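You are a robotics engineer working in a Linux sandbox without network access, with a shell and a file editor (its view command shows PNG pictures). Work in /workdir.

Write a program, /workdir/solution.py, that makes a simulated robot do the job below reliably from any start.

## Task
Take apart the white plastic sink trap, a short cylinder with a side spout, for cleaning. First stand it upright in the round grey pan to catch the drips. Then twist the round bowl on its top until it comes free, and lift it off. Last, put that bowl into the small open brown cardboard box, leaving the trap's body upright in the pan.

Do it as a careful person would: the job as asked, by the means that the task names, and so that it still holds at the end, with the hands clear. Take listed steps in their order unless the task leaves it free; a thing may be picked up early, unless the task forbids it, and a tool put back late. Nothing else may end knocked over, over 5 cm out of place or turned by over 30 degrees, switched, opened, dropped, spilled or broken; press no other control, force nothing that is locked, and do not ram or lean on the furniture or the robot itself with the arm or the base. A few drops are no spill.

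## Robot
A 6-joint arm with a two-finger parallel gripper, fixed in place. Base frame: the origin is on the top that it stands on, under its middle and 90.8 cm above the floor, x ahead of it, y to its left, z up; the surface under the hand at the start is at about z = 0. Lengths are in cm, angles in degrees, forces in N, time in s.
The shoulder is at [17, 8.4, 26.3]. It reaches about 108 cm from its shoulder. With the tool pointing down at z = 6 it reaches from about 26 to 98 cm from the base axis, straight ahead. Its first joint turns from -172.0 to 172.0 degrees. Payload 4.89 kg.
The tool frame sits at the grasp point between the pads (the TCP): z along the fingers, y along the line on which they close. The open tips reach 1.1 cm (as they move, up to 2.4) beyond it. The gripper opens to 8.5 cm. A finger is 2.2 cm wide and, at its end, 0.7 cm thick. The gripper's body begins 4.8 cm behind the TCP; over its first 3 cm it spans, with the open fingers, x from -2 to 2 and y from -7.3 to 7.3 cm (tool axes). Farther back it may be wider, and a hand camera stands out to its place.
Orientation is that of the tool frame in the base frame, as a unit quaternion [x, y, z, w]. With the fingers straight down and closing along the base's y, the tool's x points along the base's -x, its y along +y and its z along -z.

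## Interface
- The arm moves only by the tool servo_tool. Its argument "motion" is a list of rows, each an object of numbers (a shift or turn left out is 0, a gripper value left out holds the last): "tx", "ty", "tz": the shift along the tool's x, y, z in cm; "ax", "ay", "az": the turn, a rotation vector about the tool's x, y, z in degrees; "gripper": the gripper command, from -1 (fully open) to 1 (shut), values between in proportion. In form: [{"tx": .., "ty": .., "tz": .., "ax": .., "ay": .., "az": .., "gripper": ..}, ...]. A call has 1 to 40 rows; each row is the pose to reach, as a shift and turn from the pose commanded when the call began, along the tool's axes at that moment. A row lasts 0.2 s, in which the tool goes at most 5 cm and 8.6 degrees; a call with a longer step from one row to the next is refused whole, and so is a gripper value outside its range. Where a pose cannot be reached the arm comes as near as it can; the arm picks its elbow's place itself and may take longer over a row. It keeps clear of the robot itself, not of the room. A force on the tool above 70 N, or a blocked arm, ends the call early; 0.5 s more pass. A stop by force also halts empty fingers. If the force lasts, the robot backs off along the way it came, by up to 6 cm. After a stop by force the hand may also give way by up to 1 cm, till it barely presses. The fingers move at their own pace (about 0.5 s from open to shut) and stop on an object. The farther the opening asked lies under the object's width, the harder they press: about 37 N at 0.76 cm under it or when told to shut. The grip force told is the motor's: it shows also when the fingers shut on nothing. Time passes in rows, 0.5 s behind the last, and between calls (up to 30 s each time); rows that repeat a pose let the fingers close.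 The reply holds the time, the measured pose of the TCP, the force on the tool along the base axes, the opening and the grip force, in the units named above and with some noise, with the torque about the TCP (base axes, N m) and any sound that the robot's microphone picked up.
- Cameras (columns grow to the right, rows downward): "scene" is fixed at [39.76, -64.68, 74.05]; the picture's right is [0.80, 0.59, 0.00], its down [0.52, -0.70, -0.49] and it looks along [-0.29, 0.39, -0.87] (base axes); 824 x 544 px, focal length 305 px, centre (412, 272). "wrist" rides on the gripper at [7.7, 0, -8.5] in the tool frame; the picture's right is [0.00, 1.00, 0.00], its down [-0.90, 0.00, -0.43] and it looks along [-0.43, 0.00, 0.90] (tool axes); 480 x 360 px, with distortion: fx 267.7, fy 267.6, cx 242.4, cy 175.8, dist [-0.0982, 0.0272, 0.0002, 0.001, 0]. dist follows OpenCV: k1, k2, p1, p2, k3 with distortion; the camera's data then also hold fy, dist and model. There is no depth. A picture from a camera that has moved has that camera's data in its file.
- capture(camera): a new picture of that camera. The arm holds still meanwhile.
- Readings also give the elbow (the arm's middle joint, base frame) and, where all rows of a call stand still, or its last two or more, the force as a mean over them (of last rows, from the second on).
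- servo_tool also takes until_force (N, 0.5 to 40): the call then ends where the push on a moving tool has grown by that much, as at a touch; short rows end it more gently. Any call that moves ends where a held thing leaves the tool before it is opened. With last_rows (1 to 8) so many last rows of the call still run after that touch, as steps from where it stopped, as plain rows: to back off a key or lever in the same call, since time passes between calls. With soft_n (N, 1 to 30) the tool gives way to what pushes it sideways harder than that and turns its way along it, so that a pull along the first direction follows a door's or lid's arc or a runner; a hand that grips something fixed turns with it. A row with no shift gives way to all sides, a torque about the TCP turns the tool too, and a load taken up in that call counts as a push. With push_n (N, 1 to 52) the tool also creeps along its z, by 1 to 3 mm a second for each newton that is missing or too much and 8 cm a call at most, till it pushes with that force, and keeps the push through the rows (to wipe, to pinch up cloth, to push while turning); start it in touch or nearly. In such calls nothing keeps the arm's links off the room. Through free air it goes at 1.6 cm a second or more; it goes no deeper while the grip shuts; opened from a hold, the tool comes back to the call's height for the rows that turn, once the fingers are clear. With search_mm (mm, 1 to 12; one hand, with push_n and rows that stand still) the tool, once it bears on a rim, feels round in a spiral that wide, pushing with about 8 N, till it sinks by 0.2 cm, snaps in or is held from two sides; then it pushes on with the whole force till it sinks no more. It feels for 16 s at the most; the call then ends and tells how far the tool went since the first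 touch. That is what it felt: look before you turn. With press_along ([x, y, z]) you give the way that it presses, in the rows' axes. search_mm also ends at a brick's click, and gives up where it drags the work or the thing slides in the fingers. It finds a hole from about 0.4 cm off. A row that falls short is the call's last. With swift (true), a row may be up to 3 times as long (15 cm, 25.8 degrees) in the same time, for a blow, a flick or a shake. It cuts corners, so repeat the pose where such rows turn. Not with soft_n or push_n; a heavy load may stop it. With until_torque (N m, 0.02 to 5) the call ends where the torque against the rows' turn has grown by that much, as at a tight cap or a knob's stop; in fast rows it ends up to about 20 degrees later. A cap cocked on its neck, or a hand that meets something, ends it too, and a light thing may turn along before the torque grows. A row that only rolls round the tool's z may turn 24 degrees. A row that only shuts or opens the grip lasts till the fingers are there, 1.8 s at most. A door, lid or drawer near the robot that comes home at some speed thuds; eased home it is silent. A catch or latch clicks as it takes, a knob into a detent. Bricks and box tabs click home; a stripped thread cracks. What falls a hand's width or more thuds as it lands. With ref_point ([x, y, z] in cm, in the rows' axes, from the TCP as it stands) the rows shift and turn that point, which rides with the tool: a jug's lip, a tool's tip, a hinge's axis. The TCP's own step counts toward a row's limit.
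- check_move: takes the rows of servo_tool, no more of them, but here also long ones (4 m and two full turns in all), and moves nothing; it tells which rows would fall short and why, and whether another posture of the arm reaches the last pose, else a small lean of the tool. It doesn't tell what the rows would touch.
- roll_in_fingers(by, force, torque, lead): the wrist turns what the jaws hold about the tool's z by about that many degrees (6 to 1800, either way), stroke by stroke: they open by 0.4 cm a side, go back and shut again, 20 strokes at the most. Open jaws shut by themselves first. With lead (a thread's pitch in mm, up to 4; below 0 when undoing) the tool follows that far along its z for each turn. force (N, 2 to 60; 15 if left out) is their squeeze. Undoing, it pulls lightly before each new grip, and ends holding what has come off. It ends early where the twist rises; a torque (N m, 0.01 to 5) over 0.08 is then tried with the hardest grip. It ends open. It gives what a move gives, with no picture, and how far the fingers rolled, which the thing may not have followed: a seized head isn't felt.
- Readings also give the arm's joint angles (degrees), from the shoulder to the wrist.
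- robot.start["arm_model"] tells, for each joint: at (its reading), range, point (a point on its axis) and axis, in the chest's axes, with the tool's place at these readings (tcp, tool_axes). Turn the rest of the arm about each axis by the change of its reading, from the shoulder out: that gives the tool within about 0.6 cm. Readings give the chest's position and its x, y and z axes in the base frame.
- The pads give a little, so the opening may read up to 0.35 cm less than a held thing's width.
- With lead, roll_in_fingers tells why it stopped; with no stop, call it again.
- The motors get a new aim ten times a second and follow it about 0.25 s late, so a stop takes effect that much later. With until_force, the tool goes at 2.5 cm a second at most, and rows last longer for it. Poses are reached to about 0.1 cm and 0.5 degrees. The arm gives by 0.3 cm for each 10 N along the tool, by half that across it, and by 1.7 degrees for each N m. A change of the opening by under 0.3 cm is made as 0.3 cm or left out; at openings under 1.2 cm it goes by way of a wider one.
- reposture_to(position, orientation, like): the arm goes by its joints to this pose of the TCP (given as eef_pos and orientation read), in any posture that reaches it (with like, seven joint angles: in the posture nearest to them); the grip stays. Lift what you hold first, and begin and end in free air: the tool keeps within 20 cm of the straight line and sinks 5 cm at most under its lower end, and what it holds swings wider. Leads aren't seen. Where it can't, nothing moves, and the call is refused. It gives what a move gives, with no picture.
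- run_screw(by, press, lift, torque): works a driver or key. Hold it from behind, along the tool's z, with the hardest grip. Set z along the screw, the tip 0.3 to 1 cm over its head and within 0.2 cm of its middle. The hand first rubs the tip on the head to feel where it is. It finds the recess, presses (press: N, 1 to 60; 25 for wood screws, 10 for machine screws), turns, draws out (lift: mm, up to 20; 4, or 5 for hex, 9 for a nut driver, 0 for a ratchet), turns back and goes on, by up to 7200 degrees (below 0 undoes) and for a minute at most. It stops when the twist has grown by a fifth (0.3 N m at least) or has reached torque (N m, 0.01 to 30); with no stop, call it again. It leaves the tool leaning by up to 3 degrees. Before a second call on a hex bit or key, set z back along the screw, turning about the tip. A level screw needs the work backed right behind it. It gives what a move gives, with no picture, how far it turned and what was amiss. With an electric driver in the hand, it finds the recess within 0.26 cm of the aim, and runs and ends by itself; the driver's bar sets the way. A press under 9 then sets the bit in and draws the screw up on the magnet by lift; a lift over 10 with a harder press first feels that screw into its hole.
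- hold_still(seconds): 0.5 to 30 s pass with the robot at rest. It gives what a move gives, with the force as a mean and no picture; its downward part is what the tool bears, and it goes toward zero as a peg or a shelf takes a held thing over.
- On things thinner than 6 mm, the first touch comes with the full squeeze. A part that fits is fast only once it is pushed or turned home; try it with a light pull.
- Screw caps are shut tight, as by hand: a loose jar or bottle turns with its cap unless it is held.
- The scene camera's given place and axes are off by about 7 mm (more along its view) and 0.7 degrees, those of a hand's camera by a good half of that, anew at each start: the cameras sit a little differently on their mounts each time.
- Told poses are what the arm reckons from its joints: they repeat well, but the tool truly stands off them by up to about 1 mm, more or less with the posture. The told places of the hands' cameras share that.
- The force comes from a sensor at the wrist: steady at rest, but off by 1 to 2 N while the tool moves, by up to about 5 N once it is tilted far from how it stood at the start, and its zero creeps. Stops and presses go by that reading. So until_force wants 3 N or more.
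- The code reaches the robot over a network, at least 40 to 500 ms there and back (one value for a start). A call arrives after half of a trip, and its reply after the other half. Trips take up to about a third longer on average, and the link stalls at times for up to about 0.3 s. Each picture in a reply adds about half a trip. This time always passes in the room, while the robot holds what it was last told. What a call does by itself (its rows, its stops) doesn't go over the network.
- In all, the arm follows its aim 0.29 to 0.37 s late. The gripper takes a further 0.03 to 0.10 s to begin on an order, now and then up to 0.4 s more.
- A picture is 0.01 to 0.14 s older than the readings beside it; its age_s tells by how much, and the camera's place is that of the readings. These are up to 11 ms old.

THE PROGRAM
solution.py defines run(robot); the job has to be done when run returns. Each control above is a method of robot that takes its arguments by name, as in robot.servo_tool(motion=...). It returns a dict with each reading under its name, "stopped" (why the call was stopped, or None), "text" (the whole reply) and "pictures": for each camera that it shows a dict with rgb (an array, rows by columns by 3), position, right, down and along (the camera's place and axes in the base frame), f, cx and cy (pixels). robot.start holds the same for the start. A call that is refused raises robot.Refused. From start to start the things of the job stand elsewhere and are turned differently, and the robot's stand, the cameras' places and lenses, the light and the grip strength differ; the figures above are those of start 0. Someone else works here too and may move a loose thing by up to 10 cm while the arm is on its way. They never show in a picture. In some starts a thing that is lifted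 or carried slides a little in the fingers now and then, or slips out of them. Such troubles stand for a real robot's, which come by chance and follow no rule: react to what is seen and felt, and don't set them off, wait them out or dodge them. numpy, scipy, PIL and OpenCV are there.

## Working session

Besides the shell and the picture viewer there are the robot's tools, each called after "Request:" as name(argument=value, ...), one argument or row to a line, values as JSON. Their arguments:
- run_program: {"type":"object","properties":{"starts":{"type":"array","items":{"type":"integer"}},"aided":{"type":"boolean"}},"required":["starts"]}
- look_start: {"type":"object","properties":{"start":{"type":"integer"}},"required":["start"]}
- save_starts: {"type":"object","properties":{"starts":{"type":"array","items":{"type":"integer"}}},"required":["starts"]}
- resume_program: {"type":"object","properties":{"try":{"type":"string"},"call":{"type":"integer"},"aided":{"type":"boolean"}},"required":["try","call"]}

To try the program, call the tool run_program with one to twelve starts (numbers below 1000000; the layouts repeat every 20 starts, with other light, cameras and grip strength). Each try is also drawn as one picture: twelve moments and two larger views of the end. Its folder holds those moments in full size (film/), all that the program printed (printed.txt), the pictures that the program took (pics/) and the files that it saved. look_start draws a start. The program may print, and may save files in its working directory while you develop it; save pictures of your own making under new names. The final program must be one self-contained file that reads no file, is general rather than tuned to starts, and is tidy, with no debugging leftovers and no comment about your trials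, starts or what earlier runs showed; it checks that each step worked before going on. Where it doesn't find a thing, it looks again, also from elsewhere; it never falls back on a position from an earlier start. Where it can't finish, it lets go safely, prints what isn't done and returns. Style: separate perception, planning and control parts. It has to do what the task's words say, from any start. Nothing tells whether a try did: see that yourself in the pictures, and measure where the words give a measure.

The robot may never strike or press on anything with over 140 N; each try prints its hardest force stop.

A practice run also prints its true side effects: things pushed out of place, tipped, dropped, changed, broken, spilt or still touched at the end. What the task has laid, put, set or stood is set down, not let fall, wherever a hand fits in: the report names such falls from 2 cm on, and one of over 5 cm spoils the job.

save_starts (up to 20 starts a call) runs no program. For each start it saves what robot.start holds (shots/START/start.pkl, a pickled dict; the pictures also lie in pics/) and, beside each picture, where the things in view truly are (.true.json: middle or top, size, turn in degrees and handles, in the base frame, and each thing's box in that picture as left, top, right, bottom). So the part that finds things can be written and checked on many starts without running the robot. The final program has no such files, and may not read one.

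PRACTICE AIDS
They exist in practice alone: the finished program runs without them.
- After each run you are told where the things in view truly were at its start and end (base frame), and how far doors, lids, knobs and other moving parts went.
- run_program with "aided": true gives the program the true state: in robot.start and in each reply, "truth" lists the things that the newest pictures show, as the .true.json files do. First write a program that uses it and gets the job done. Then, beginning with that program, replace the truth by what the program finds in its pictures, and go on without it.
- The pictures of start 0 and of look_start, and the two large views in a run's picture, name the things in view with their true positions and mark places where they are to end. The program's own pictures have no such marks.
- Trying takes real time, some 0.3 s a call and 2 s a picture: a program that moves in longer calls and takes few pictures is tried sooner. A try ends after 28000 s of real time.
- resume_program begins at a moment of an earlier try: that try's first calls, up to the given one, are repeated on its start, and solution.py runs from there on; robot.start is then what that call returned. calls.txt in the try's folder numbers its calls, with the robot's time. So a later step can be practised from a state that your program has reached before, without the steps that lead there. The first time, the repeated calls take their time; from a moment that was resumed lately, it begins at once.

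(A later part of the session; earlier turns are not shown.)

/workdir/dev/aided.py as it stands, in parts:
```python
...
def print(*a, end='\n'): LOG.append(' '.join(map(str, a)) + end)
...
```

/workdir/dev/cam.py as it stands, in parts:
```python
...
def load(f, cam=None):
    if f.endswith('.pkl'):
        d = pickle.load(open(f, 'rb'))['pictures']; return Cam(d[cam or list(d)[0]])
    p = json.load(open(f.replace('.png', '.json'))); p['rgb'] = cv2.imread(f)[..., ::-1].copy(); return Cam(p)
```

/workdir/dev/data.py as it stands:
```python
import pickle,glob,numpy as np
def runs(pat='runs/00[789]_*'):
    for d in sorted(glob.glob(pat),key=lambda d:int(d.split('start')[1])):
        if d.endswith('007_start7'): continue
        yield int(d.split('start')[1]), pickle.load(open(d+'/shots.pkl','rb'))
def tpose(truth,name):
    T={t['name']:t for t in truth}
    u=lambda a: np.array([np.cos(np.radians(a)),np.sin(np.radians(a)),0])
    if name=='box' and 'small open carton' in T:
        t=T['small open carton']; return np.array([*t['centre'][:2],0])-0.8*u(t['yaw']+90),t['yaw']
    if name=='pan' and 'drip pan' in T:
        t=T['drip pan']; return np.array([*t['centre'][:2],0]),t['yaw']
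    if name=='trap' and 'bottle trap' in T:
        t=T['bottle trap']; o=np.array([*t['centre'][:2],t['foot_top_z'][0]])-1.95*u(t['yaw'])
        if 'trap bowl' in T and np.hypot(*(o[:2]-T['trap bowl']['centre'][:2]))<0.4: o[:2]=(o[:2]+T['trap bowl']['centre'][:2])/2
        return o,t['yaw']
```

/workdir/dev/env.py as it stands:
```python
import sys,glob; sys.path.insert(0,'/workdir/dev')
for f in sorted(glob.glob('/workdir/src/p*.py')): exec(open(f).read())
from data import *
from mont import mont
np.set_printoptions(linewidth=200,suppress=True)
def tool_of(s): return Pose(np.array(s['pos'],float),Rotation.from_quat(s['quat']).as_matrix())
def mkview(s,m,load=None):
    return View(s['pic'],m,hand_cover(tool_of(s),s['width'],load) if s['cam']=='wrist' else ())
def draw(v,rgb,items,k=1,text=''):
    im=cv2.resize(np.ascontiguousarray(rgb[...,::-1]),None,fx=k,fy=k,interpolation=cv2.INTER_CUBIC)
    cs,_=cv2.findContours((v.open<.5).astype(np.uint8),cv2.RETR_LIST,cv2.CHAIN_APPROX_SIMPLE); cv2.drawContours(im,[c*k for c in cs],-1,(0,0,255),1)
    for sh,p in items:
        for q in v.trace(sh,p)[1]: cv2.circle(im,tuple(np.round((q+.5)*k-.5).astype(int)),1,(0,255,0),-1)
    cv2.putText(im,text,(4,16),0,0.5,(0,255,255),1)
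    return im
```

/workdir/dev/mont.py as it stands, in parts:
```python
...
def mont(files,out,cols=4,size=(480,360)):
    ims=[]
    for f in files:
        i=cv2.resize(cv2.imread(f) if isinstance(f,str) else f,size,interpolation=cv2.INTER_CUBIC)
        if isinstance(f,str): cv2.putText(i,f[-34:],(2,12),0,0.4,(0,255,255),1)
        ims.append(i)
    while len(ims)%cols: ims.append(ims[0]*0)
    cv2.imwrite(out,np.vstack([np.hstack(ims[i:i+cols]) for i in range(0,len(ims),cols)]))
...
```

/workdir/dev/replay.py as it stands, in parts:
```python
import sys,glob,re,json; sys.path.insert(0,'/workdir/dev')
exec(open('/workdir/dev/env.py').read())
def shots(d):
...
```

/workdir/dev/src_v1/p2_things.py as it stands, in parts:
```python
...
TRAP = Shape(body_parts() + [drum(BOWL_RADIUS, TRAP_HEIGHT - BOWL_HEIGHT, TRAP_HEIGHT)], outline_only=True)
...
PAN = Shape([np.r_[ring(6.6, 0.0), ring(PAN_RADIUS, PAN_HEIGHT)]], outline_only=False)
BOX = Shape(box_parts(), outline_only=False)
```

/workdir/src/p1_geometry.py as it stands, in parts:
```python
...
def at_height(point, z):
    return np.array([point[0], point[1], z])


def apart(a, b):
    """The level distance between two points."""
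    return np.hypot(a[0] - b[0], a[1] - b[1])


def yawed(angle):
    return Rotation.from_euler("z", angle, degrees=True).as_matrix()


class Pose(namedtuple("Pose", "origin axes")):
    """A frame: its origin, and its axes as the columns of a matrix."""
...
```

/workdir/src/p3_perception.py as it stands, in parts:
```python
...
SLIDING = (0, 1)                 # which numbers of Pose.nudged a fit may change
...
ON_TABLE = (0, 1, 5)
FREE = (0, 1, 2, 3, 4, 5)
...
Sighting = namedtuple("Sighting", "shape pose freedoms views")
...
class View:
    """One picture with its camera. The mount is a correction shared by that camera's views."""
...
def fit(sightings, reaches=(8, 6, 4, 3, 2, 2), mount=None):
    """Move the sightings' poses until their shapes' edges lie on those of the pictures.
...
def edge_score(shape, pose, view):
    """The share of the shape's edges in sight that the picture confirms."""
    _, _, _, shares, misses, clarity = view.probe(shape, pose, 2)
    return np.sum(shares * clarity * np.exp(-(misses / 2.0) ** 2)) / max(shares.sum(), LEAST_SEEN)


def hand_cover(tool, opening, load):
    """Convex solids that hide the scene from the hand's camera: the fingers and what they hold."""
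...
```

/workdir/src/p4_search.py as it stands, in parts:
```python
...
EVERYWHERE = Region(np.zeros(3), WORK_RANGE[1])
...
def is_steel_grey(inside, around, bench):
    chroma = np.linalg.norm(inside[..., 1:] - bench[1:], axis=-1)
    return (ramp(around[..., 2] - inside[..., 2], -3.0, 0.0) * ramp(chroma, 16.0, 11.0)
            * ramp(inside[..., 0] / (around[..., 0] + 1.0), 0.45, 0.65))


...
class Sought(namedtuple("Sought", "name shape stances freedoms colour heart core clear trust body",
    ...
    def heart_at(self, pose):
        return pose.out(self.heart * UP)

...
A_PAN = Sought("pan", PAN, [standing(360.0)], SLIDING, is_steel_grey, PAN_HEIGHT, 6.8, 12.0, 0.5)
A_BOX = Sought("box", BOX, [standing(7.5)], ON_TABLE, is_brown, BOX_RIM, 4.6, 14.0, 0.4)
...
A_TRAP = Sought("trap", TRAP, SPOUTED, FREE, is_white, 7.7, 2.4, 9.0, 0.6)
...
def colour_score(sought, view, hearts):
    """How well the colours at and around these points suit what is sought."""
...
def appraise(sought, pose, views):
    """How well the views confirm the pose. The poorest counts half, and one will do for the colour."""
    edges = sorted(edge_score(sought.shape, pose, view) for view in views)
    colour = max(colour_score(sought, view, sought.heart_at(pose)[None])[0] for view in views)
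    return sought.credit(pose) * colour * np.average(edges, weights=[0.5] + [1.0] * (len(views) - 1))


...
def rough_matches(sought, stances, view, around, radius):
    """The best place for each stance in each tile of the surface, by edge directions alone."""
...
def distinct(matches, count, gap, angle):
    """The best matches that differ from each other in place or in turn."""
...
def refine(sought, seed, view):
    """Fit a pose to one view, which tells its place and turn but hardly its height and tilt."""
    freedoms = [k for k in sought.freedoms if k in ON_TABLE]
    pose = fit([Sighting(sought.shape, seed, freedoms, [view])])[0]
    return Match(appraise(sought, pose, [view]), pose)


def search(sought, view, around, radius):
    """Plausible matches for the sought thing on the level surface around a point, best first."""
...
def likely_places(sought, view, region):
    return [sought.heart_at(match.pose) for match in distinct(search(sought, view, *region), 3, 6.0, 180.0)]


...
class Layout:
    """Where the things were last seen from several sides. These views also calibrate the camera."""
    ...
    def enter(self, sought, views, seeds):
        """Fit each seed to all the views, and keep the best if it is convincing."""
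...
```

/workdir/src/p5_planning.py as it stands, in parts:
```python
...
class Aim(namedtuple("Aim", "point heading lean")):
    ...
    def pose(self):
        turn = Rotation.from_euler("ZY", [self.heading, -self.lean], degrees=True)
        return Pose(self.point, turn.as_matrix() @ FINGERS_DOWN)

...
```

View /workdir/runs/021_start307/film.png

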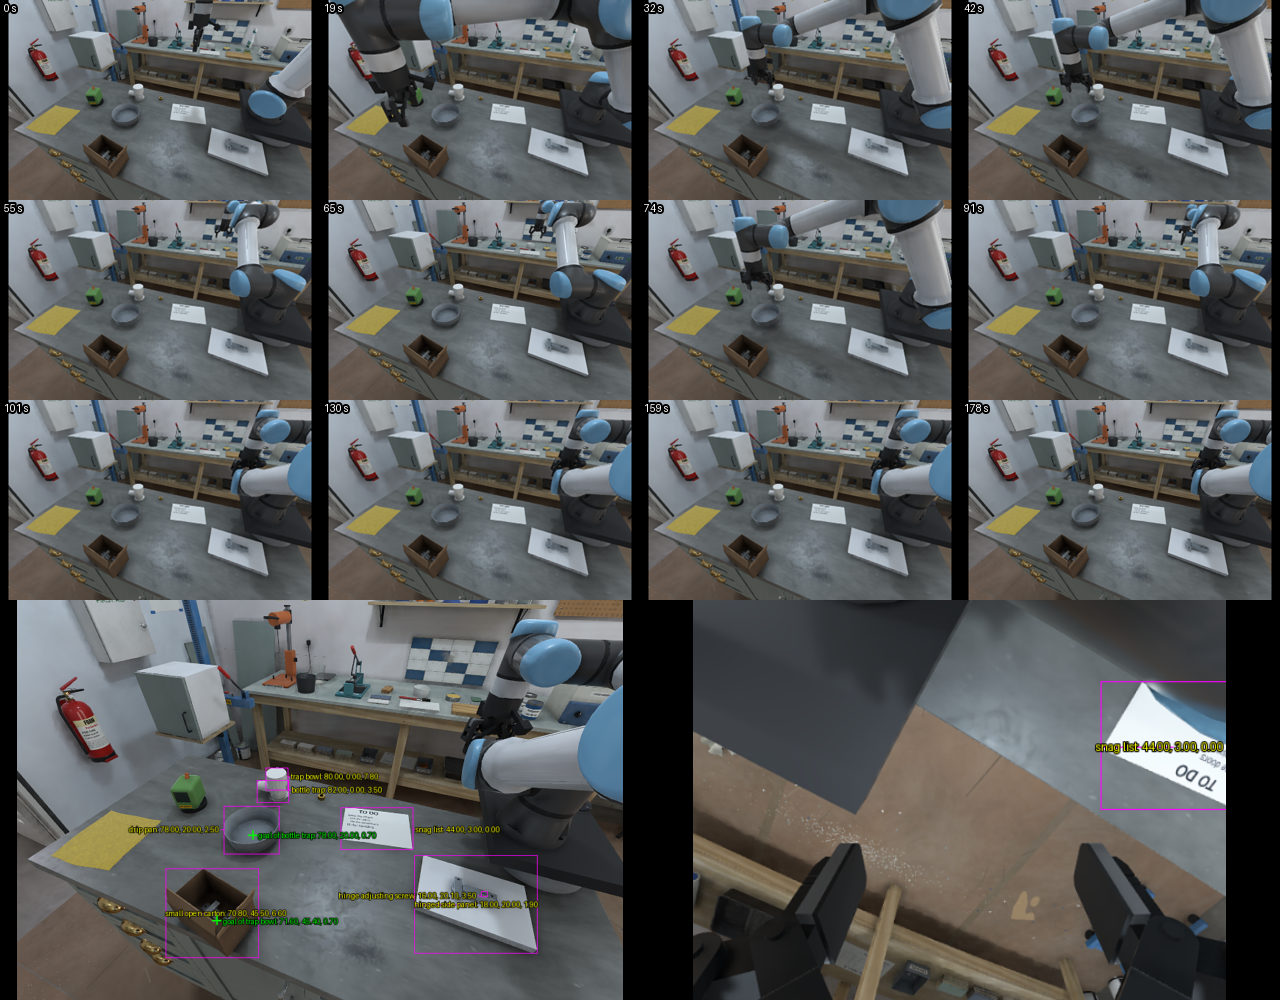

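```bash
cd /workdir; cat dev/mont.py; python - <<'E'
import sys,glob,json; sys.path.insert(0,'dev')
from mont import mont
fs=sorted(glob.glob('runs/021_start307/pics/*.png'))
for f in fs:
    j=json.load(open(f[:-4]+'.json')); print(f[-14:], [round(x,1) for x in j['position']], [round(x,2) for x in j['along']])
mont([f for f in fs if 'wrist' in f],'/tmp/m.png',4,(320,240))
E
```

```text
import sys,cv2,numpy as np
def mont(files,out,cols=4,size=(480,360)):
    ims=[]
    for f in files:
        i=cv2.resize(cv2.imread(f) if isinstance(f,str) else f,size,interpolation=cv2.INTER_CUBIC)
        if isinstance(f,str): cv2.putText(i,f[-34:],(2,12),0,0.4,(0,255,255),1)
        ims.append(i)
    while len(ims)%cols: ims.append(ims[0]*0)
    cv2.imwrite(out,np.vstack([np.hstack(ims[i:i+cols]) for i in range(0,len(ims),cols)]))
if __name__=='__main__':
    cols=int(sys.argv[2]); w=int(sys.argv[3])
    mont(sys.argv[4:],sys.argv[1],cols,(w,w*3//4))
/000_scene.png [40.2, 64.4, 58.2] [0.27, -0.73, -0.63]
/000_wrist.png [39.6, -9.6, 45.2] [0.43, -0.0, -0.9]
/003_wrist.png [66.4, 52.7, 34.1] [0.24, -0.35, -0.9]
/006_wrist.png [63.2, 42.1, 39.1] [0.39, 0.18, -0.9]
/009_wrist.png [73.5, 36.7, 34.2] [-0.12, 0.41, -0.9]
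/012_wrist.png [77.3, 10.2, 30.6] [0.04, 0.43, -0.9]
/015_wrist.png [67.8, 19.0, 35.5] [0.43, 0.04, -0.9]
/017_wrist.png [75.0, 30.1, 30.6] [0.11, -0.42, -0.9]
/021_wrist.png [22.3, -82.4, 30.2] [0.44, -0.01, -0.9]
/023_wrist.png [30.8, -74.4, 35.6] [0.07, -0.43, -0.9]
/026_wrist.png [45.4, -76.0, 30.6] [-0.4, -0.17, -0.9]
/029_wrist.png [35.3, -72.3, 35.6] [0.11, -0.42, -0.9]
/030_scene.png [40.2, 64.4, 58.2] [0.27, -0.73, -0.63]
/033_wrist.png [75.9, 28.7, 30.8] [0.1, -0.41, -0.9]
/035_wrist.png [69.2, 19.6, 35.5] [0.43, 0.04, -0.9]
/038_wrist.png [78.1, 11.2, 30.5] [0.03, 0.43, -0.9]
/041_wrist.png [22.8, -82.8, 30.6] [0.43, -0.01, -0.9]
/043_wrist.png [30.8, -74.4, 35.6] [0.07, -0.43, -0.9]
```

View /tmp/m.png

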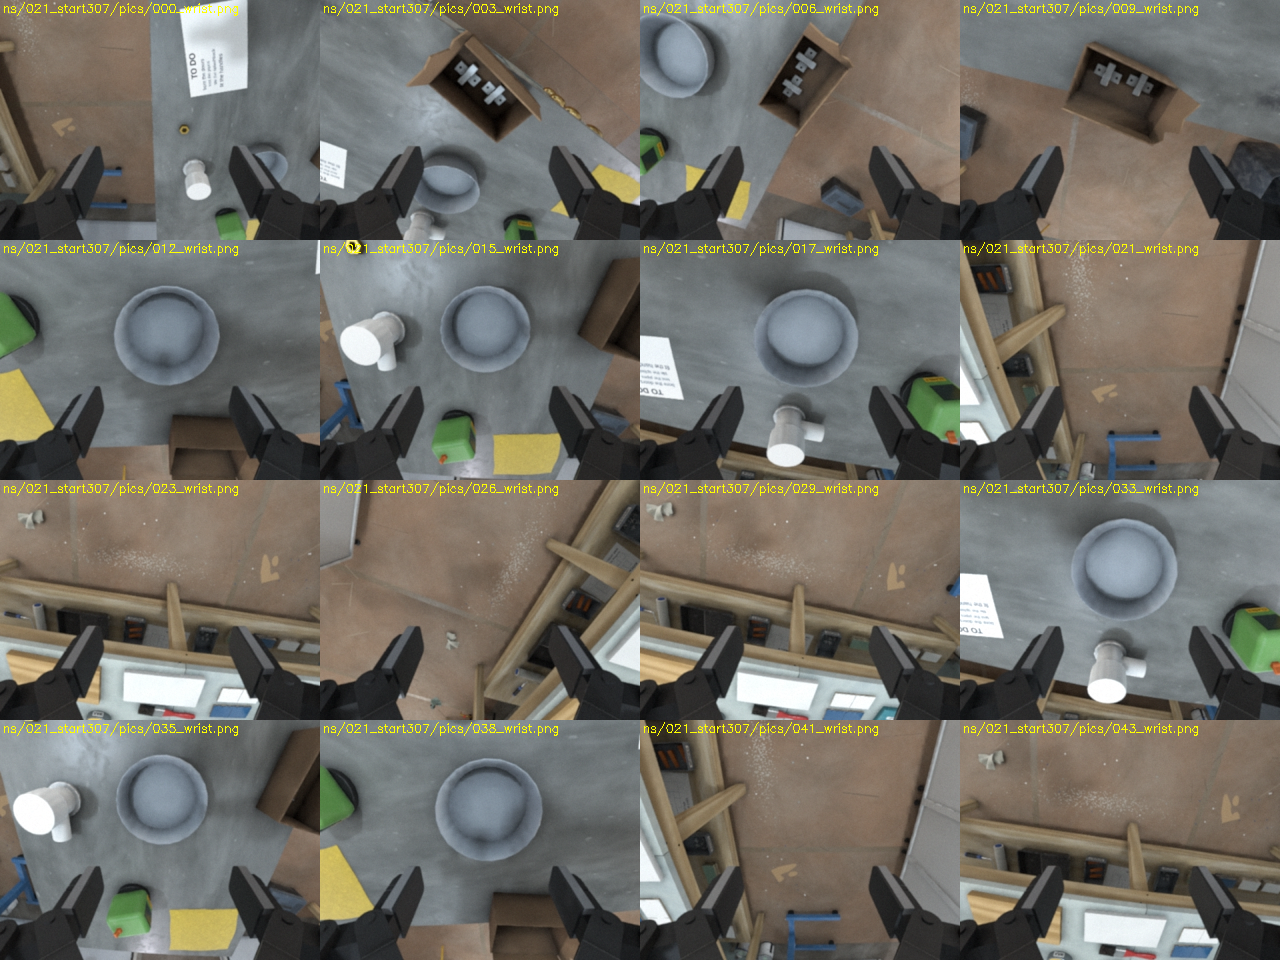

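View /workdir/runs/021_start307/pics/000_scene.png

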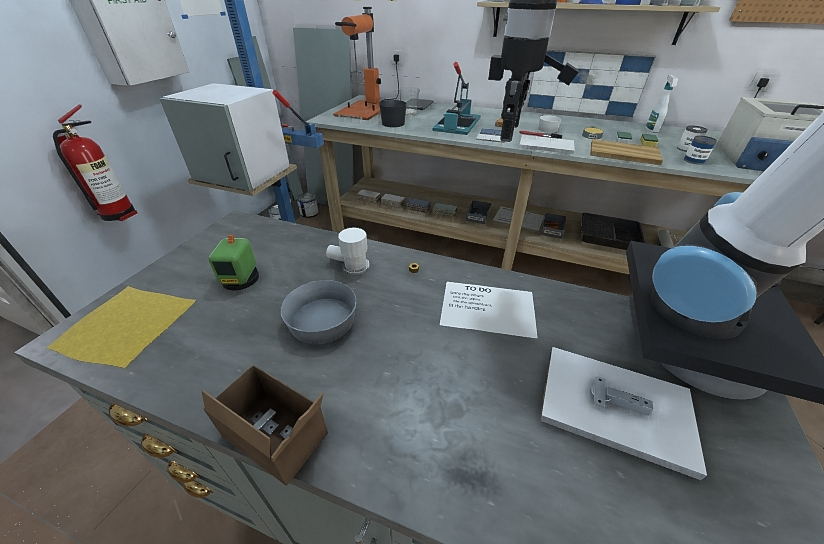

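```bash
cd /workdir; cat > /tmp/a.py <<'E'
exec(open('/workdir/dev/env.py').read())
import json
d='runs/021_start307/pics/'
def load(n):
    j=json.load(open(d+n+'.json')); return dict(j,rgb=cv2.imread(d+n+'.png')[...,::-1])
for n in ('000_scene','030_scene'):
    v=View(load(n),np.zeros(6))
    print(n,'bench',v.bench)
    rough=[m for st in A_TRAP.stances for m in distinct(rough_matches(A_TRAP,st,v,*EVERYWHERE),10,2.0,25.0)]
    for m in rough:
        r=refine(A_TRAP,m.pose,v)
        print(round(float(m.score),2),m.pose.origin.round(1),round(m.pose.yaw),round(m.pose.tilt),'->',round(float(r.score),2),r.pose.origin.round(1),round(r.pose.yaw))
    print([ (round(float(m.score),2),m.pose.origin.round(1)) for m in search(A_TRAP,v,*EVERYWHERE)])
    t=Pose(np.array([80.,0,0]),yawed(0))
    r=refine(A_TRAP,t,v); print('truth',r, edge_score(TRAP,r.pose,v), colour_score(A_TRAP,v,A_TRAP.heart_at(r.pose)[None]))
    cv2.imwrite('/tmp/m.png',draw(v,load(n)['rgb'],[(TRAP,t),(TRAP,r.pose)],4)[800:1200,1200:1700])
E
OMP_NUM_THREADS=1 python /tmp/a.py
```

```text
000_scene bench [49.56156   -2.3605437 -4.7345886]
0.94 [80.  -0.8  0. ] 0 0 -> 0.85 [80.2 -1.1  0. ] 3
0.86 [80.  -0.8 -0. ] -75 0 -> 0.74 [80.2 -1.1 -0. ] -76
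0.84 [80.  -0.8  0. ] -45 0 -> 0.74 [80.2 -1.1  0. ] -45
0.83 [80.8 -2.4  0. ] 30 0 -> 0.85 [80.2 -1.1  0. ] 3
0.77 [80.8 -2.4  0. ] 105 0 -> 0.58 [80.2 -1.1  0. ] 108
0.71 [80.  -0.8  0. ] -120 0 -> 0.61 [80.2 -1.1  0. ] -116
0.7 [80.8 -2.4  0. ] 135 0 -> 0.56 [80.2 -1.1  0. ] 136
0.68 [27.2 22.4 -0. ] -75 0 -> 0.31 [26.9 22.7 -0. ] -77
0.64 [80.  -0.8 -0. ] -150 0 -> 0.58 [80.2 -1.1 -0. ] -127
0.64 [27.2 22.4  0. ] 135 0 -> 0.28 [27.  22.7  0. ] 137
0.87 [84.6 -8.3  3.4] 30 90 -> 0.56 [84.5 -8.5  3.4] 33
0.76 [78.6  1.9  3.4] 30 90 -> 0.48 [78.4  1.8  3.4] 30
0.7 [81.  -1.3  3.4] 30 90 -> 0.34 [80.4 -1.2  3.4] 28
0.69 [54.6  4.4  3.4] 105 90 -> 0.37 [54.3  4.1  3.4] 102
0.69 [84.6 -9.1  3.4] -150 90 -> 0.46 [84.6 -8.4  3.4] -148
0.68 [79.4  0.3  3.4] 30 90 -> 0.38 [79.4 -0.   3.4] 30
0.68 [49.2 11.4  3.4] -165 90 -> 0.38 [49.6 11.2  3.4] -170
0.67 [83.8 -9.1  3.4] 30 90 -> 0.45 [84.3 -8.6  3.4] 31
0.67 [78.1  1.5  3.4] 60 90 -> 0.5 [77.7  1.3  3.4] 54
0.66 [52.5 10.4  3.4] 90 90 -> 0.28 [52.8 10.1  3.4] 92
[(0.85, array([80.2, -1.1,  0. ])), (0.74, array([80.2, -1.1, -0. ])), (0.61, array([80.2, -1.1,  0. ])), (0.58, array([80.2, -1.1,  0. ])), (0.56, array([84.5, -8.5,  3.4]))]
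truth Match(score=np.float64(0.8507415920871989), pose=Pose(origin=array([80.21427506, -1.07300254,  0.        ]), axes=array([[ 0.99864582, -0.0520242 ,  0.        ],
       [ 0.0520242 ,  0.99864582,  0.        ],
       [ 0.        ,  0.        ,  1.        ]]))) 0.8507415920871989 [1.]
030_scene bench [49.703888  -2.4226775 -4.963486 ]
0.92 [80.  -0.8  0. ] 0 0 -> 0.81 [80.2 -1.1  0. ] 3
0.85 [80.8 -2.4  0. ] 30 0 -> 0.81 [80.2 -1.1  0. ] 3
0.83 [80.  -0.8 -0. ] -75 0 -> 0.69 [80.2 -1.1 -0. ] -76
0.81 [80.  -0.8  0. ] -45 0 -> 0.69 [80.2 -1.1  0. ] -46
0.77 [80.8 -2.4  0. ] 105 0 -> 0.55 [80.2 -1.1  0. ] 107
0.7 [80.  -0.8  0. ] -120 0 -> 0.57 [80.2 -1.1  0. ] -117
0.69 [27.2 22.4 -0. ] -75 0 -> 0.29 [27.3 22.6 -0. ] -80
0.68 [80.8 -2.4  0. ] 135 0 -> 0.55 [80.1 -1.   0. ] 140
0.67 [27.2 22.4  0. ] 135 0 -> 0.29 [27.6 22.6  0. ] 139
0.65 [27.2 22.4  0. ] -120 0 -> 0.29 [27.6 22.6  0. ] -119
0.87 [84.6 -8.3  3.4] 30 90 -> 0.51 [84.4 -8.5  3.4] 32
0.74 [78.6  1.9  3.4] 30 90 -> 0.44 [78.4  1.9  3.4] 29
0.7 [81.  -2.1  3.4] 30 90 -> 0.35 [80.5 -1.4  3.4] 28
0.7 [27.2 15.5  3.4] 180 90 -> 0.41 [26.9 16.1  3.4] 178
0.69 [84.6 -8.3  3.4] -150 90 -> 0.39 [84.7 -8.3  3.4] -147
0.69 [54.6  4.4  3.4] 105 90 -> 0.0 [54.3  4.2  3.4] 102
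0.68 [53.  10.   3.4] 105 90 -> 0.05 [53.1 10.2  3.4] 100
0.67 [79.4  0.3  3.4] 30 90 -> 0.39 [79.3  0.   3.4] 30
0.66 [79.7 -7.   3.4] -60 90 -> 0.45 [80.5 -8.5  3.4] -59
0.66 [83.8 -9.1  3.4] 30 90 -> 0.41 [84.2 -8.5  3.4] 31
[(0.81, array([80.2, -1.1,  0. ])), (0.69, array([80.2, -1.1, -0. ])), (0.57, array([80.2, -1.1,  0. ])), (0.55, array([80.2, -1.1,  0. ])), (0.51, array([84.4, -8.5,  3.4]))]
truth Match(score=np.float64(0.8115767059231384), pose=Pose(origin=array([80.20689798, -1.06096613,  0.        ]), axes=array([[ 0.99873792, -0.05022519,  0.        ],
       [ 0.05022519,  0.99873792,  0.        ],
       [ 0.        ,  0.        ,  1.        ]]))) 0.8115767059231384 [1.]
```

```bash
cd /workdir; cat > /tmp/a.py <<'E'
exec(open('/workdir/dev/env.py').read())
import json
d='runs/021_start307/pics/'
def load(n):
    j=json.load(open(d+n+'.json')); return dict(j,rgb=cv2.imread(d+n+'.png')[...,::-1])
def tool_from_cam(j):
    C=np.array([j['right'],j['down'],j['along']]).T
    Ct=np.array([[0,1,0],[-.9,0,-.43],[-.43,0,.9]]).T; u,_,vt=np.linalg.svd(Ct); Ct=u@vt
    R=C@Ct.T
    return Pose(np.array(j['position'])-R@[7.7,0,-8.5],R)
L=Layout()
def V(n):
    p=load(n); return View(p,L.mount,hand_cover(tool_from_cam(p),8.5,None))
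vs=[V(f'{k:03d}_wrist') for k in (3,6,9)]
ms=sum([search(A_BOX,v,np.array([70.8,45.5,0]),14.) for v in vs],[])
print([(round(float(m.score),2),m.pose.origin.round(1),round(m.pose.yaw)) for m in ms])
print(L.enter(A_BOX,vs,[m.pose for m in distinct(ms,5,1.5,12.)]),L.mount,L[A_BOX].origin,L[A_BOX].yaw,appraise(A_BOX,L[A_BOX],vs))
for ks in ((12,15,17),(33,35,38)):
    vs=[V(f'{k:03d}_wrist') for k in ks]
    ms=sum([search(A_PAN,v,np.array([78,20,0.]),14.) for v in vs],[])
    print([(round(float(m.score),2),m.pose.origin.round(1),round(m.pose.yaw)) for m in ms])
    t=Pose(np.array([78,20,0.]),np.eye(3))
    for v in vs:
        r=refine(A_PAN,t,v)
        spy=A_PAN._replace(colour=lambda i,a,b:(print('   in',i,'around',a,'bench',b),is_steel_grey(i,a,b))[1])
        print(r.pose.origin, edge_score(PAN,r.pose,v), colour_score(spy,v,A_PAN.heart_at(r.pose)[None]))
    m0=L.mount.copy()
    trial={**L.sightings,'pan':Sighting(PAN,t,SLIDING,vs)}
    poses=fit(list(trial.values()),(8,8,6,6,4,3,2,2),L.mount)
    print('joint',poses[-1].origin,L.mount,[edge_score(PAN,poses[-1],v) for v in vs],appraise(A_PAN,poses[-1],vs))
    mont([draw(v,load(f'{k:03d}_wrist')['rgb'],[(PAN,poses[-1])],2) for v,k in zip(vs,ks)],'/tmp/m.png',2,(720,540))
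    L.mount[:]=m0
E
OMP_NUM_THREADS=1 python /tmp/a.py
```

```text
[(0.58, array([71.7, 46.1,  0. ]), 81), (0.34, array([71.9, 46.2,  0. ]), -100), (0.25, array([64.9, 47. ,  0. ]), 83), (0.62, array([70.9, 45.8,  0. ]), 81), (0.52, array([71.1, 45.9,  0. ]), -100), (0.33, array([65.3, 46.7,  0. ]), 82), (0.27, array([68.7, 49. ,  0. ]), -9), (0.39, array([71.1, 45.1,  0. ]), 82), (0.28, array([74.6, 47. ,  0. ]), -11), (0.27, array([74.7, 47.1,  0. ]), 171), (0.24, array([66. , 47.1,  0. ]), -99)]
True [ 0.4184484   0.30934588  0.14065608  0.16205461 -0.14581075 -0.20962473] [71.02595677 46.25627401  0.        ] 80.64588437023843 0.4744790650562217
[(0.62, array([77.2, 19.8,  0. ]), 0), (0.67, array([77.6, 21. ,  0. ]), 0), (0.63, array([78.7, 20.6,  0. ]), 0)]
   in [[47.74971   -1.6012782 -7.0905924]] around [[46.47045   -1.9432805 -1.8449614]] bench [51.20727   -2.2932162 -3.0259202]
[77.38595275 20.05540063  0.        ] 0.6088574899942888 [1.]
   in [[49.52799  -1.557826 -7.724082]] around [[48.016293  -1.7360233 -2.1554213]] bench [55.299973  -2.1944427 -4.0268464]
[77.56677511 20.78522837  0.        ] 0.6116906189691348 [1.]
   in [[50.4572    -1.7102726 -7.874214 ]] around [[49.86107   -1.8333458 -2.5320983]] bench [53.747726  -2.2296748 -3.3654432]
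[78.68807622 20.56544708  0.        ] 0.627524892390942 [1.]
joint [77.9609966  20.05985523  0.        ] [-0.27150131  0.2308901   0.6955132  -0.19223206 -0.25907905 -0.00174541] [np.float64(0.907874735386027), np.float64(0.8119148966873483), np.float64(0.6732014895812635)] 0.8225561507456028
[(0.68, array([78.7, 20.5,  0. ]), 0), (0.67, array([77.7, 21. ,  0. ]), 0), (0.59, array([77.2, 19.8,  0. ]), 0)]
   in [[56.445774  -1.7423717 -8.507587 ]] around [[55.163376  -2.0627878 -2.4429336]] bench [58.15753  -2.393409 -3.599961]
[78.68214022 20.54660848  0.        ] 0.6741371075117462 [1.]
   in [[52.89905   -1.6029439 -8.247747 ]] around [[50.63839   -2.165273  -2.1300516]] bench [57.634224  -2.2766724 -4.2755413]
[77.58123888 20.88731344  0.        ] 0.6370110037455607 [1.]
   in [[46.64638   -1.4480915 -7.2306814]] around [[48.210167  -1.742624  -1.9065034]] bench [52.670597  -2.3369598 -3.1705337]
[77.42289919 19.97473501  0.        ] 0.598997180011261 [1.]
joint [77.97433555 20.05314184  0.        ] [-0.27281401  0.19152243  0.69138881 -0.24627249 -0.24664432 -0.06267331] [np.float64(0.6927493207712846), np.float64(0.7961900840323735), np.float64(0.8985259508034839)] 0.8164362780885999
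```

```bash
cd /workdir; cat > /tmp/pre.py <<'E'
exec(open('/workdir/dev/env.py').read())
import json
def load(n):
    j=json.load(open(d+n+'.json')); return dict(j,rgb=cv2.imread(d+n+'.png')[...,::-1])
def tool_from_cam(j):
    C=np.array([j['right'],j['down'],j['along']]).T
    Ct=np.array([[0,1,0],[-.9,0,-.43],[-.43,0,.9]]).T; u,_,vt=np.linalg.svd(Ct); Ct=u@vt
    R=C@Ct.T
    return Pose(np.array(j['position'])-R@[7.7,0,-8.5],R)
def V(n):
    p=load(n); return View(p,L.mount,hand_cover(tool_from_cam(p),8.5,None))
def show(ms): print([(round(float(m.score),2),m.pose.origin.round(1).tolist(),round(m.pose.yaw)) for m in ms])
E
cat > /tmp/a.py <<'E'
exec(open('/tmp/pre.py').read())
d='runs/021_start307/pics/'
L=Layout()
sv=View(load('000_scene'),np.zeros(6))
for so in (A_BOX,A_PAN,A_TRAP): print(so.name,[p.round(1) for p in likely_places(so,sv,EVERYWHERE)]); show(search(so,sv,*EVERYWHERE))
_app=appraise
def insp(sought,place,ks):
    global appraise
    views=[];matches=[];target=at_height(place,sought.heart)
    for k in ks:
        views.append(V(f'{k:03d}_wrist')); matches+=search(sought,views[-1],at_height(target,0.),14.)
        best=max(matches,key=lambda m:m.score,default=None)
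        if best is not None and best.score>sought.trust: target=sought.heart_at(best.pose)
    show(matches)
    def spy(so,p,vs):
        s=_app(so,p,vs); print('  try',p.origin.round(2),round(p.yaw),L.mount.round(2),[round(edge_score(so.shape,p,v),2) for v in vs],round(s,2)); return s
    appraise=spy
    r=L.enter(sought,views,[m.pose for m in distinct(matches,5,1.5,12.)]); appraise=_app
    print(sought.name,r)
insp(A_BOX,likely_places(A_BOX,sv,EVERYWHERE)[0],(3,6,9))
insp(A_PAN,likely_places(A_PAN,sv,EVERYWHERE)[0],(12,15,17))
insp(A_PAN,likely_places(A_PAN,sv,EVERYWHERE)[0],(33,35,38))
E
OMP_NUM_THREADS=1 python /tmp/a.py
```

```text
box [array([71.7, 44.9,  8.7]), array([ 51.4, -27.5,   8.7]), array([ 51. , -18. ,   8.7])]
[(0.68, [71.7, 44.9, 0.0], 80), (0.49, [71.7, 44.8, 0.0], -100), (0.48, [51.4, -27.5, 0.0], 92), (0.46, [51.0, -18.0, 0.0], 92), (0.46, [33.8, -27.1, 0.0], -89)]
pan [array([78.2, 19.5,  5.1]), array([ 34.8, -90.5,   5.1]), array([ 41.8, -90.5,   5.1])]
[(0.63, [78.2, 19.5, 0.0], 0), (0.46, [34.8, -90.5, 0.0], 0), (0.44, [41.8, -90.5, 0.0], 0), (0.32, [16.1, 22.5, 0.0], 0), (0.3, [22.1, -90.5, 0.0], 0)]
trap [array([80.2, -1.1,  7.7]), array([80.3, -2. ,  3.4])]
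[(0.85, [80.2, -1.1, 0.0], 3), (0.74, [80.2, -1.1, -0.0], -76), (0.61, [80.2, -1.1, 0.0], -116), (0.58, [80.2, -1.1, 0.0], 108), (0.56, [84.5, -8.5, 3.4], 33)]
[(0.58, [71.7, 46.1, 0.0], 81), (0.33, [71.9, 46.3, 0.0], -100), (0.26, [65.0, 47.1, 0.0], 82), (0.25, [66.1, 46.7, 0.0], -93), (0.62, [70.9, 45.8, 0.0], 80), (0.4, [71.1, 45.7, 0.0], -98), (0.4, [75.7, 45.0, 0.0], 81), (0.33, [56.6, 47.9, 0.0], 81), (0.45, [71.3, 44.9, 0.0], 81), (0.25, [74.8, 47.0, 0.0], -10), (0.25, [66.1, 47.1, 0.0], -99), (0.24, [66.2, 45.9, 0.0], 78)]
  try [71.02 46.27  0.  ] 81 [ 0.43  0.32  0.13  0.17 -0.15 -0.22] [np.float64(0.39), np.float64(0.64), np.float64(0.33)] 0.48
  try [71.21 46.24  0.  ] -99 [0.13 0.41 0.14 0.37 0.23 0.07] [np.float64(0.23), np.float64(0.52), np.float64(0.31)] 0.38
  try [75.69 45.55  0.  ] 80 [ 0.44  0.32 -0.19  0.05 -0.02 -0.15] [np.float64(0.33), np.float64(0.41), np.float64(0.24)] 0.35
  try [56.83 47.74  0.  ] 80 [-0.2  -0.02  0.24  0.02 -0.26 -0.06] [np.float64(0.23), np.float64(0.33), np.float64(0.07)] 0.24
  try [65.2 47.2  0. ] 81 [ 0.28  0.21 -0.03  0.11  0.19  0.  ] [np.float64(0.24), np.float64(0.32), np.float64(0.23)] 0.27
box True
[(0.61, [77.2, 19.8, 0.0], 0), (0.66, [77.6, 21.0, 0.0], 0), (0.63, [78.7, 20.6, 0.0], 0)]
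  try [77.62 20.72  0.  ] 0 [ 0.38  0.26  0.48  0.22 -0.18 -0.23] [np.float64(0.25), np.float64(0.78), np.float64(0.15)] 0.44
pan False
[(0.67, [78.7, 20.6, 0.0], 0), (0.67, [77.6, 21.0, 0.0], 0), (0.57, [77.2, 19.8, 0.0], 0)]
  try [78.49 20.53  0.  ] 0 [ 0.27  0.1   0.21 -0.18 -0.12 -0.22] [np.float64(0.69), np.float64(0.23), np.float64(0.19)] 0.4
  try [77.31 19.92  0.  ] 0 [ 0.4   0.26  0.57  0.2  -0.23 -0.23] [np.float64(0.17), np.float64(0.16), np.float64(0.89)] 0.46
pan False
```

```bash
cd /workdir; cat > dev/surveys.py <<'E'
"""reference fits for the recorded surveys -> /tmp/ref.pkl"""
exec(open('/workdir/dev/env.py').read())
import json,pickle,os
def loadf(f):
    j=json.load(open(f[:-4]+'.json')); return dict(j,rgb=cv2.imread(f)[...,::-1])
def tool_from_cam(j):
    C=np.array([j['right'],j['down'],j['along']]).T
    Ct=np.array([[0,1,0],[-.9,0,-.43],[-.43,0,.9]]).T; u,_,vt=np.linalg.svd(Ct); Ct=u@vt
    R=C@Ct.T
    return Pose(np.array(j['position'])-R@[7.7,0,-8.5],R)
def Vf(f,mount):
    p=loadf(f); return View(p,mount,hand_cover(tool_from_cam(p),8.5,None))
if __name__=='__main__':
    ref=pickle.load(open('/tmp/ref.pkl','rb')) if os.path.exists('/tmp/ref.pkl') else {}
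    for d in sorted(sum([glob.glob(f'/workdir/runs/{a}_*') for a in sys.argv[1:]],[])):
        s=int(d.split('start')[1]); P=sorted(glob.glob(d+'/pics/*_wrist.png'))[1:10]
        if s==307: P[6:]=[d+f'/pics/{k:03d}_wrist.png' for k in (15,17,35)]
        sv=View(loadf(d+'/pics/000_scene.png'),np.zeros(6))
        leads={so.name:search(so,sv,*EVERYWHERE) for so in (A_BOX,A_PAN,A_TRAP)}
        R=yawed(0 if s%20==7 else -45)
        pan=Pose(R@[78,20,0.],np.eye(3)); trap=Pose(R@[80,0,0.],R)
        m=np.zeros(6); vs=[Vf(f,m) for f in P]
        S=[Sighting(PAN,pan,(),vs[3:6]),Sighting(TRAP,trap,(),vs[6:9])]
        fit(S,(10,8,8,6,6,4,3,2,2),m)
        b=max([x for v in vs[:3] for x in search(A_BOX,v,at_height(leads['box'][0].pose.origin,0),14.)],key=lambda x:x.score)
        S=[Sighting(PAN,pan,SLIDING,vs[3:6]),Sighting(TRAP,trap,FREE,vs[6:9]),Sighting(BOX,b.pose,ON_TABLE,vs[:3])]
        po=fit(S,(6,6,4,3,2,2),m)
        sc=[appraise(so,p,x.views) for so,p,x in zip((A_PAN,A_TRAP,A_BOX),po,S)]
        poses=dict(pan=po[0],trap=po[1],box=po[2])
        ref[d]=dict(P=P,mount=m.copy(),poses={k:tuple(p) for k,p in poses.items()},leads={k:[(x.score,tuple(x.pose)) for x in v] for k,v in leads.items()})
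        top=[(round(float(leads[k][0].score),2),round(apart(leads[k][0].pose.origin,poses[k].origin),1),max([round(float(x.score),2) for x in leads[k] if apart(x.pose.origin,poses[k].origin)>12],default=0)) for k in ('box','pan','trap')]
        print(d[-12:],m.round(2),np.round(sc,2),round(apart(po[0].origin,pan.origin),2),round(apart(po[1].origin,trap.origin),2),[tuple(map(float,t)) for t in top],flush=True)
    pickle.dump(ref,open('/tmp/ref.pkl','wb'))
E
time OMP_NUM_THREADS=1 python dev/surveys.py 014 015 021
```

```text
< truncated: earlier output is in /tmp/bash_jobs.1000/4ecd16ce58f1/stdout >
rt106 [ 0.38  0.25 -0.12  0.08  0.38  0.04] [0.88 0.96 0.68] 0.03 0.04 [(0.54, 1.9, 0.36), (0.58, 1.7, 0.33), (0.9, 1.9, 0.0)]
014_start108 [-0.17 -0.04 -0.34  0.19 -0.01  0.02] [0.88 0.94 0.66] 0.03 0.03 [(0.54, 1.7, 0.52), (0.49, 0.3, 0.0), (0.77, 0.2, 0.0)]
014_start109 [0.26 0.21 0.32 0.64 0.49 0.11] [0.87 0.94 0.64] 0.17 0.17 [(0.58, 0.4, 0.45), (0.59, 0.3, 0.41), (0.94, 0.5, 0.0)]
014_start110 [0.41 0.2  0.8  0.36 0.4  0.1 ] [0.87 0.94 0.65] 0.03 0.06 [(0.63, 1.8, 0.44), (0.82, 1.8, 0.35), (0.92, 1.7, 0.0)]
014_start111 [-0.05  0.2   0.4  -0.05  0.19  0.09] [0.89 0.96 0.69] 0.18 0.24 [(0.61, 0.8, 0.38), (0.79, 1.0, 0.33), (0.93, 0.8, 0.0)]
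014_start112 [ 0.31 -0.05 -0.43 -0.16 -0.07 -0.04] [0.87 0.95 0.66] 0.11 0.13 [(0.57, 1.2, 0.0), (0.6, 0.9, 0.36), (0.95, 1.0, 0.0)]
014_start114 [ 0.29  0.43  0.79  0.01 -0.07 -0.11] [0.85 0.93 0.61] 0.06 0.09 [(0.55, 2.3, 0.38), (0.66, 2.1, 0.34), (0.87, 1.9, 0.0)]
014_start115 [-0.01  0.23  0.66  0.1   0.03  0.14] [0.89 0.95 0.65] 0.08 0.13 [(0.6, 1.9, 0.44), (0.76, 1.3, 0.34), (0.95, 0.8, 0.0)]
015_start203 [ 0.23  0.2   0.8  -0.13 -0.1  -0.25] [0.88 0.95 0.68] 0.04 0.03 [(0.67, 1.1, 0.43), (0.71, 1.3, 0.33), (0.9, 1.1, 0.0)]
015_start204 [-0.67  0.25  0.47  0.11 -0.    0.32] [0.87 0.95 0.67] 0.11 0.14 [(0.63, 0.2, 0.27), (0.62, 0.3, 0.32), (0.93, 0.1, 0.51)]
015_start207 [-0.06  0.44  0.27  0.04  0.28  0.09] [0.82 0.93 0.61] 0.02 0.04 [(0.63, 0.2, 0.0), (0.6, 0.5, 0.0), (0.82, 1.6, 0.0)]
015_start213 [-0.32  0.07 -0.71  0.36 -0.   -0.06] [0.88 0.93 0.71] 0.07 0.06 [(0.58, 1.8, 0.51), (0.7, 1.5, 0.0), (0.74, 2.0, 0.0)]
015_start216 [-0.09  0.16 -0.18 -0.02  0.13  0.11] [0.86 0.93 0.6 ] 0.05 0.04 [(0.58, 0.4, 0.37), (0.62, 0.2, 0.37), (0.9, 0.2, 0.0)]
015_start217 [ 0.35  0.25 -0.11 -0.1   0.05 -0.09] [0.85 0.94 0.66] 0.17 0.21 [(0.75, 1.1, 0.0), (0.76, 0.9, 0.43), (0.96, 0.9, 0.5)]
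015_start218 [-0.1   0.15  1.02 -0.29  0.1   0.13] [0.87 0.95 0.66] 0.09 0.09 [(0.66, 1.8, 0.32), (0.71, 1.7, 0.39), (0.89, 1.9, 0.0)]
015_start219 [ 0.02 -0.04 -0.29  0.56 -0.16 -0.1 ] [0.   0.   0.49] 0.0 0.0 [(0.72, 1.2, 0.55), (0.71, 62.6, 0.71), (0.88, 62.1, 0.88)]
015_start220 [-0.22 -0.07 -0.44  0.08 -0.21 -0.13] [0.87 0.94 0.63] 0.11 0.07 [(0.71, 0.8, 0.37), (0.86, 0.9, 0.0), (0.93, 0.6, 0.0)]
015_start221 [-0.05  0.34 -0.07  0.21  0.    0.23] [0.87 0.96 0.7 ] 0.05 0.05 [(0.63, 1.8, 0.33), (0.64, 1.3, 0.32), (0.93, 1.2, 0.52)]
015_start222 [-0.1   0.39  0.53 -0.01  0.23  0.32] [0.88 0.94 0.65] 0.1 0.06 [(0.64, 0.7, 0.39), (0.74, 1.0, 0.33), (0.95, 0.7, 0.0)]
015_start225 [-0.08  0.15  1.09  0.09  0.06 -0.03] [0.87 0.94 0.66] 0.06 0.06 [(0.55, 0.5, 0.3), (0.7, 0.3, 0.31), (0.95, 0.4, 0.0)]
021_start300 [-0.19  0.26  1.18  0.43 -0.19 -0.02] [0.86 0.94 0.63] 0.07 0.04 [(0.67, 0.6, 0.0), (0.8, 0.8, 0.34), (0.93, 0.8, 0.0)]
021_start301 [-0.35  0.01  0.36  0.07 -0.21  0.03] [0.85 0.94 0.67] 0.09 0.1 [(0.64, 0.6, 0.39), (0.64, 0.4, 0.34), (0.9, 0.1, 0.0)]
021_start302 [-0.08 -0.39  0.24  0.16  0.44  0.42] [0.88 0.95 0.67] 0.11 0.09 [(0.6, 1.7, 0.36), (0.81, 1.5, 0.34), (0.96, 1.7, 0.0)]
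021_start303 [ 0.09  0.25  0.62  0.05 -0.1  -0.1 ] [0.87 0.95 0.66] 0.09 0.09 [(0.6, 0.8, 0.46), (0.67, 0.5, 0.33), (0.91, 0.5, 0.0)]
021_start304 [-0.13  0.3   0.38  0.02 -0.06  0.22] [0.87 0.94 0.65] 0.06 0.06 [(0.61, 2.3, 0.5), (0.7, 1.7, 0.33), (0.92, 1.5, 0.0)]
021_start305 [ 0.04  0.18 -0.31  0.23  0.41  0.14] [0.88 0.95 0.66] 0.08 0.08 [(0.51, 2.8, 0.36), (0.69, 2.1, 0.35), (0.93, 1.6, 0.0)]
021_start306 [-0.11  0.07  0.32  0.23  0.11  0.28] [0.86 0.94 0.67] 0.05 0.03 [(0.61, 1.1, 0.47), (0.73, 1.0, 0.45), (0.95, 0.9, 0.0)]
021_start307 [-0.25  0.28  0.69 -0.09 -0.29 -0.06] [0.82 0.86 0.58] 0.07 0.12 [(0.68, 0.6, 0.48), (0.63, 0.6, 0.46), (0.85, 1.2, 0.0)]
021_start308 [0.28 0.   0.74 0.26 0.29 0.03] [0.85 0.95 0.63] 0.09 0.14 [(0.54, 0.8, 0.28), (0.66, 0.2, 0.0), (0.9, 0.4, 0.0)]
021_start309 [ 0.19  0.28 -0.06  0.12  0.42  0.26] [0.86 0.95 0.63] 0.11 0.1 [(0.59, 1.6, 0.26), (0.84, 0.6, 0.0), (0.97, 0.4, 0.44)]
Still running in the background as job /tmp/bash_jobs.1000/4ecd16ce58f1 (pid 5813).
```

```bash
cd /workdir; head -5 /tmp/bash_jobs.1000/4ecd16ce58f1/stdout; tail -2 /tmp/bash_jobs.1000/4ecd16ce58f1/stdout; cat /tmp/bash_jobs.1000/4ecd16ce58f1/stderr
python - <<'E'
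import pickle,numpy as np
ref=pickle.load(open('/tmp/ref.pkl','rb'))
M=np.array([r['mount'] for d,r in ref.items() if '219' not in d]); print(M.mean(0).round(2),M.std(0).round(2))
for d,r in ref.items():
    o=r['poses']['box'][0]
    print(d[-3:],o[:2].round(),[(round(float(s),2),p[0][:2].round().tolist()) for s,p in r['leads']['box'] if np.hypot(*(p[0]-o)[:2])>12][:2])
E
grep -c . runs/021_start301/calls.txt; grep -n "slip\|stopp" runs/021_start301/calls.txt runs/021_start306/calls.txt
```

```text
014_start100 [-0.36  0.11  0.41  0.14 -0.28 -0.04] [0.86 0.94 0.58] 0.08 0.1 [(0.71, 0.5, 0.45), (0.61, 0.6, 0.38), (0.93, 0.4, 0.0)]
014_start101 [-0.19  0.29  0.69  0.04  0.2   0.18] [0.83 0.94 0.66] 0.06 0.11 [(0.63, 0.5, 0.29), (0.65, 0.4, 0.32), (0.93, 0.5, 0.0)]
014_start102 [-0.31  0.11  0.25  0.16 -0.32 -0.08] [0.89 0.94 0.67] 0.04 0.02 [(0.52, 1.7, 0.37), (0.63, 0.8, 0.0), (0.79, 0.7, 0.0)]
014_start105 [ 0.09 -0.32  0.39 -0.01  0.09 -0.2 ] [0.86 0.95 0.64] 0.18 0.21 [(0.56, 1.5, 0.37), (0.8, 1.8, 0.32), (0.95, 1.7, 0.0)]
014_start106 [ 0.38  0.25 -0.12  0.08  0.38  0.04] [0.88 0.96 0.68] 0.03 0.04 [(0.54, 1.9, 0.36), (0.58, 1.7, 0.33), (0.9, 1.9, 0.0)]
021_start310 [-0.4   0.32 -0.42  0.21 -0.26  0.11] [0.87 0.95 0.69] 0.02 0.05 [(0.61, 1.1, 0.37), (0.76, 0.6, 0.36), (0.95, 0.7, 0.0)]
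021_start311 [-0.49  0.35 -0.43 -0.19 -0.21 -0.  ] [0.86 0.96 0.65] 0.08 0.08 [(0.61, 0.6, 0.38), (0.66, 1.0, 0.36), (0.88, 1.0, 0.0)]

real	10m15.470s
user	10m14.269s
sys	0m0.941s
[-0.05  0.17  0.28  0.1   0.05  0.06] [0.26 0.18 0.49 0.18 0.23 0.15]
100 [ 53. -23.] [(0.45, [32.0, 112.0]), (0.39, [29.0, 77.0])]
101 [ 64. -26.] [(0.29, [41.0, -66.0]), (0.29, [33.0, 79.0])]
102 [ 45. -14.] [(0.37, [13.0, 58.0]), (0.32, [11.0, 58.0])]
105 [58.  0.] [(0.37, [50.0, -76.0])]
106 [ 56. -16.] [(0.36, [36.0, 56.0]), (0.31, [35.0, 56.0])]
108 [62. -2.] [(0.52, [34.0, 67.0]), (0.5, [34.0, 67.0])]
109 [55.  5.] [(0.45, [28.0, 79.0]), (0.43, [29.0, 99.0])]
110 [63. -6.] [(0.44, [20.0, 46.0]), (0.44, [20.0, 46.0])]
111 [ 67. -17.] [(0.38, [31.0, -57.0]), (0.35, [87.0, 48.0])]
112 [ 48. -15.] []
114 [ 64. -10.] [(0.38, [66.0, 68.0]), (0.34, [66.0, 68.0])]
115 [61. -0.] [(0.44, [43.0, 99.0]), (0.34, [44.0, 91.0])]
203 [ 48. -10.] [(0.43, [21.0, -67.0])]
204 [ 53. -12.] [(0.27, [89.0, 48.0]), (0.26, [89.0, 46.0])]
207 [72. 45.] []
213 [ 64. -19.] [(0.51, [31.0, 72.0]), (0.44, [31.0, 82.0])]
216 [ 48. -11.] [(0.37, [18.0, 45.0]), (0.34, [17.0, 45.0])]
217 [ 51. -20.] []
218 [ 55. -19.] [(0.32, [35.0, -64.0]), (0.32, [41.0, -65.0])]
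219 [65. 37.] [(0.55, [34.0, -35.0]), (0.45, [34.0, -16.0])]
220 [ 52. -23.] [(0.37, [15.0, 53.0]), (0.37, [31.0, 74.0])]
221 [ 64. -26.] [(0.33, [26.0, -26.0])]
222 [ 45. -14.] [(0.39, [32.0, 69.0]), (0.38, [15.0, 57.0])]
225 [58. -0.] [(0.3, [12.0, 53.0]), (0.28, [12.0, 53.0])]
300 [ 52. -23.] []
301 [ 64. -26.] [(0.39, [12.0, 58.0])]
302 [ 45. -14.] [(0.36, [30.0, -53.0]), (0.26, [29.0, -52.0])]
303 [ 48. -10.] [(0.46, [50.0, -76.0]), (0.38, [50.0, -75.0])]
304 [ 53. -12.] [(0.5, [27.0, 92.0]), (0.43, [25.0, 70.0])]
305 [58. -0.] [(0.36, [39.0, -63.0]), (0.36, [50.0, -74.0])]
306 [ 56. -16.] [(0.47, [15.0, 55.0]), (0.45, [14.0, 57.0])]
307 [72. 45.] [(0.48, [51.0, -27.0]), (0.46, [51.0, -18.0])]
308 [62. -2.] [(0.28, [91.0, 48.0])]
309 [55.  5.] [(0.26, [54.0, -80.0]), (0.26, [70.0, 55.0])]
310 [63. -6.] [(0.37, [18.0, 55.0]), (0.35, [18.0, 55.0])]
311 [ 67. -17.] [(0.38, [34.0, 76.0]), (0.38, [34.0, 65.0])]
103
```

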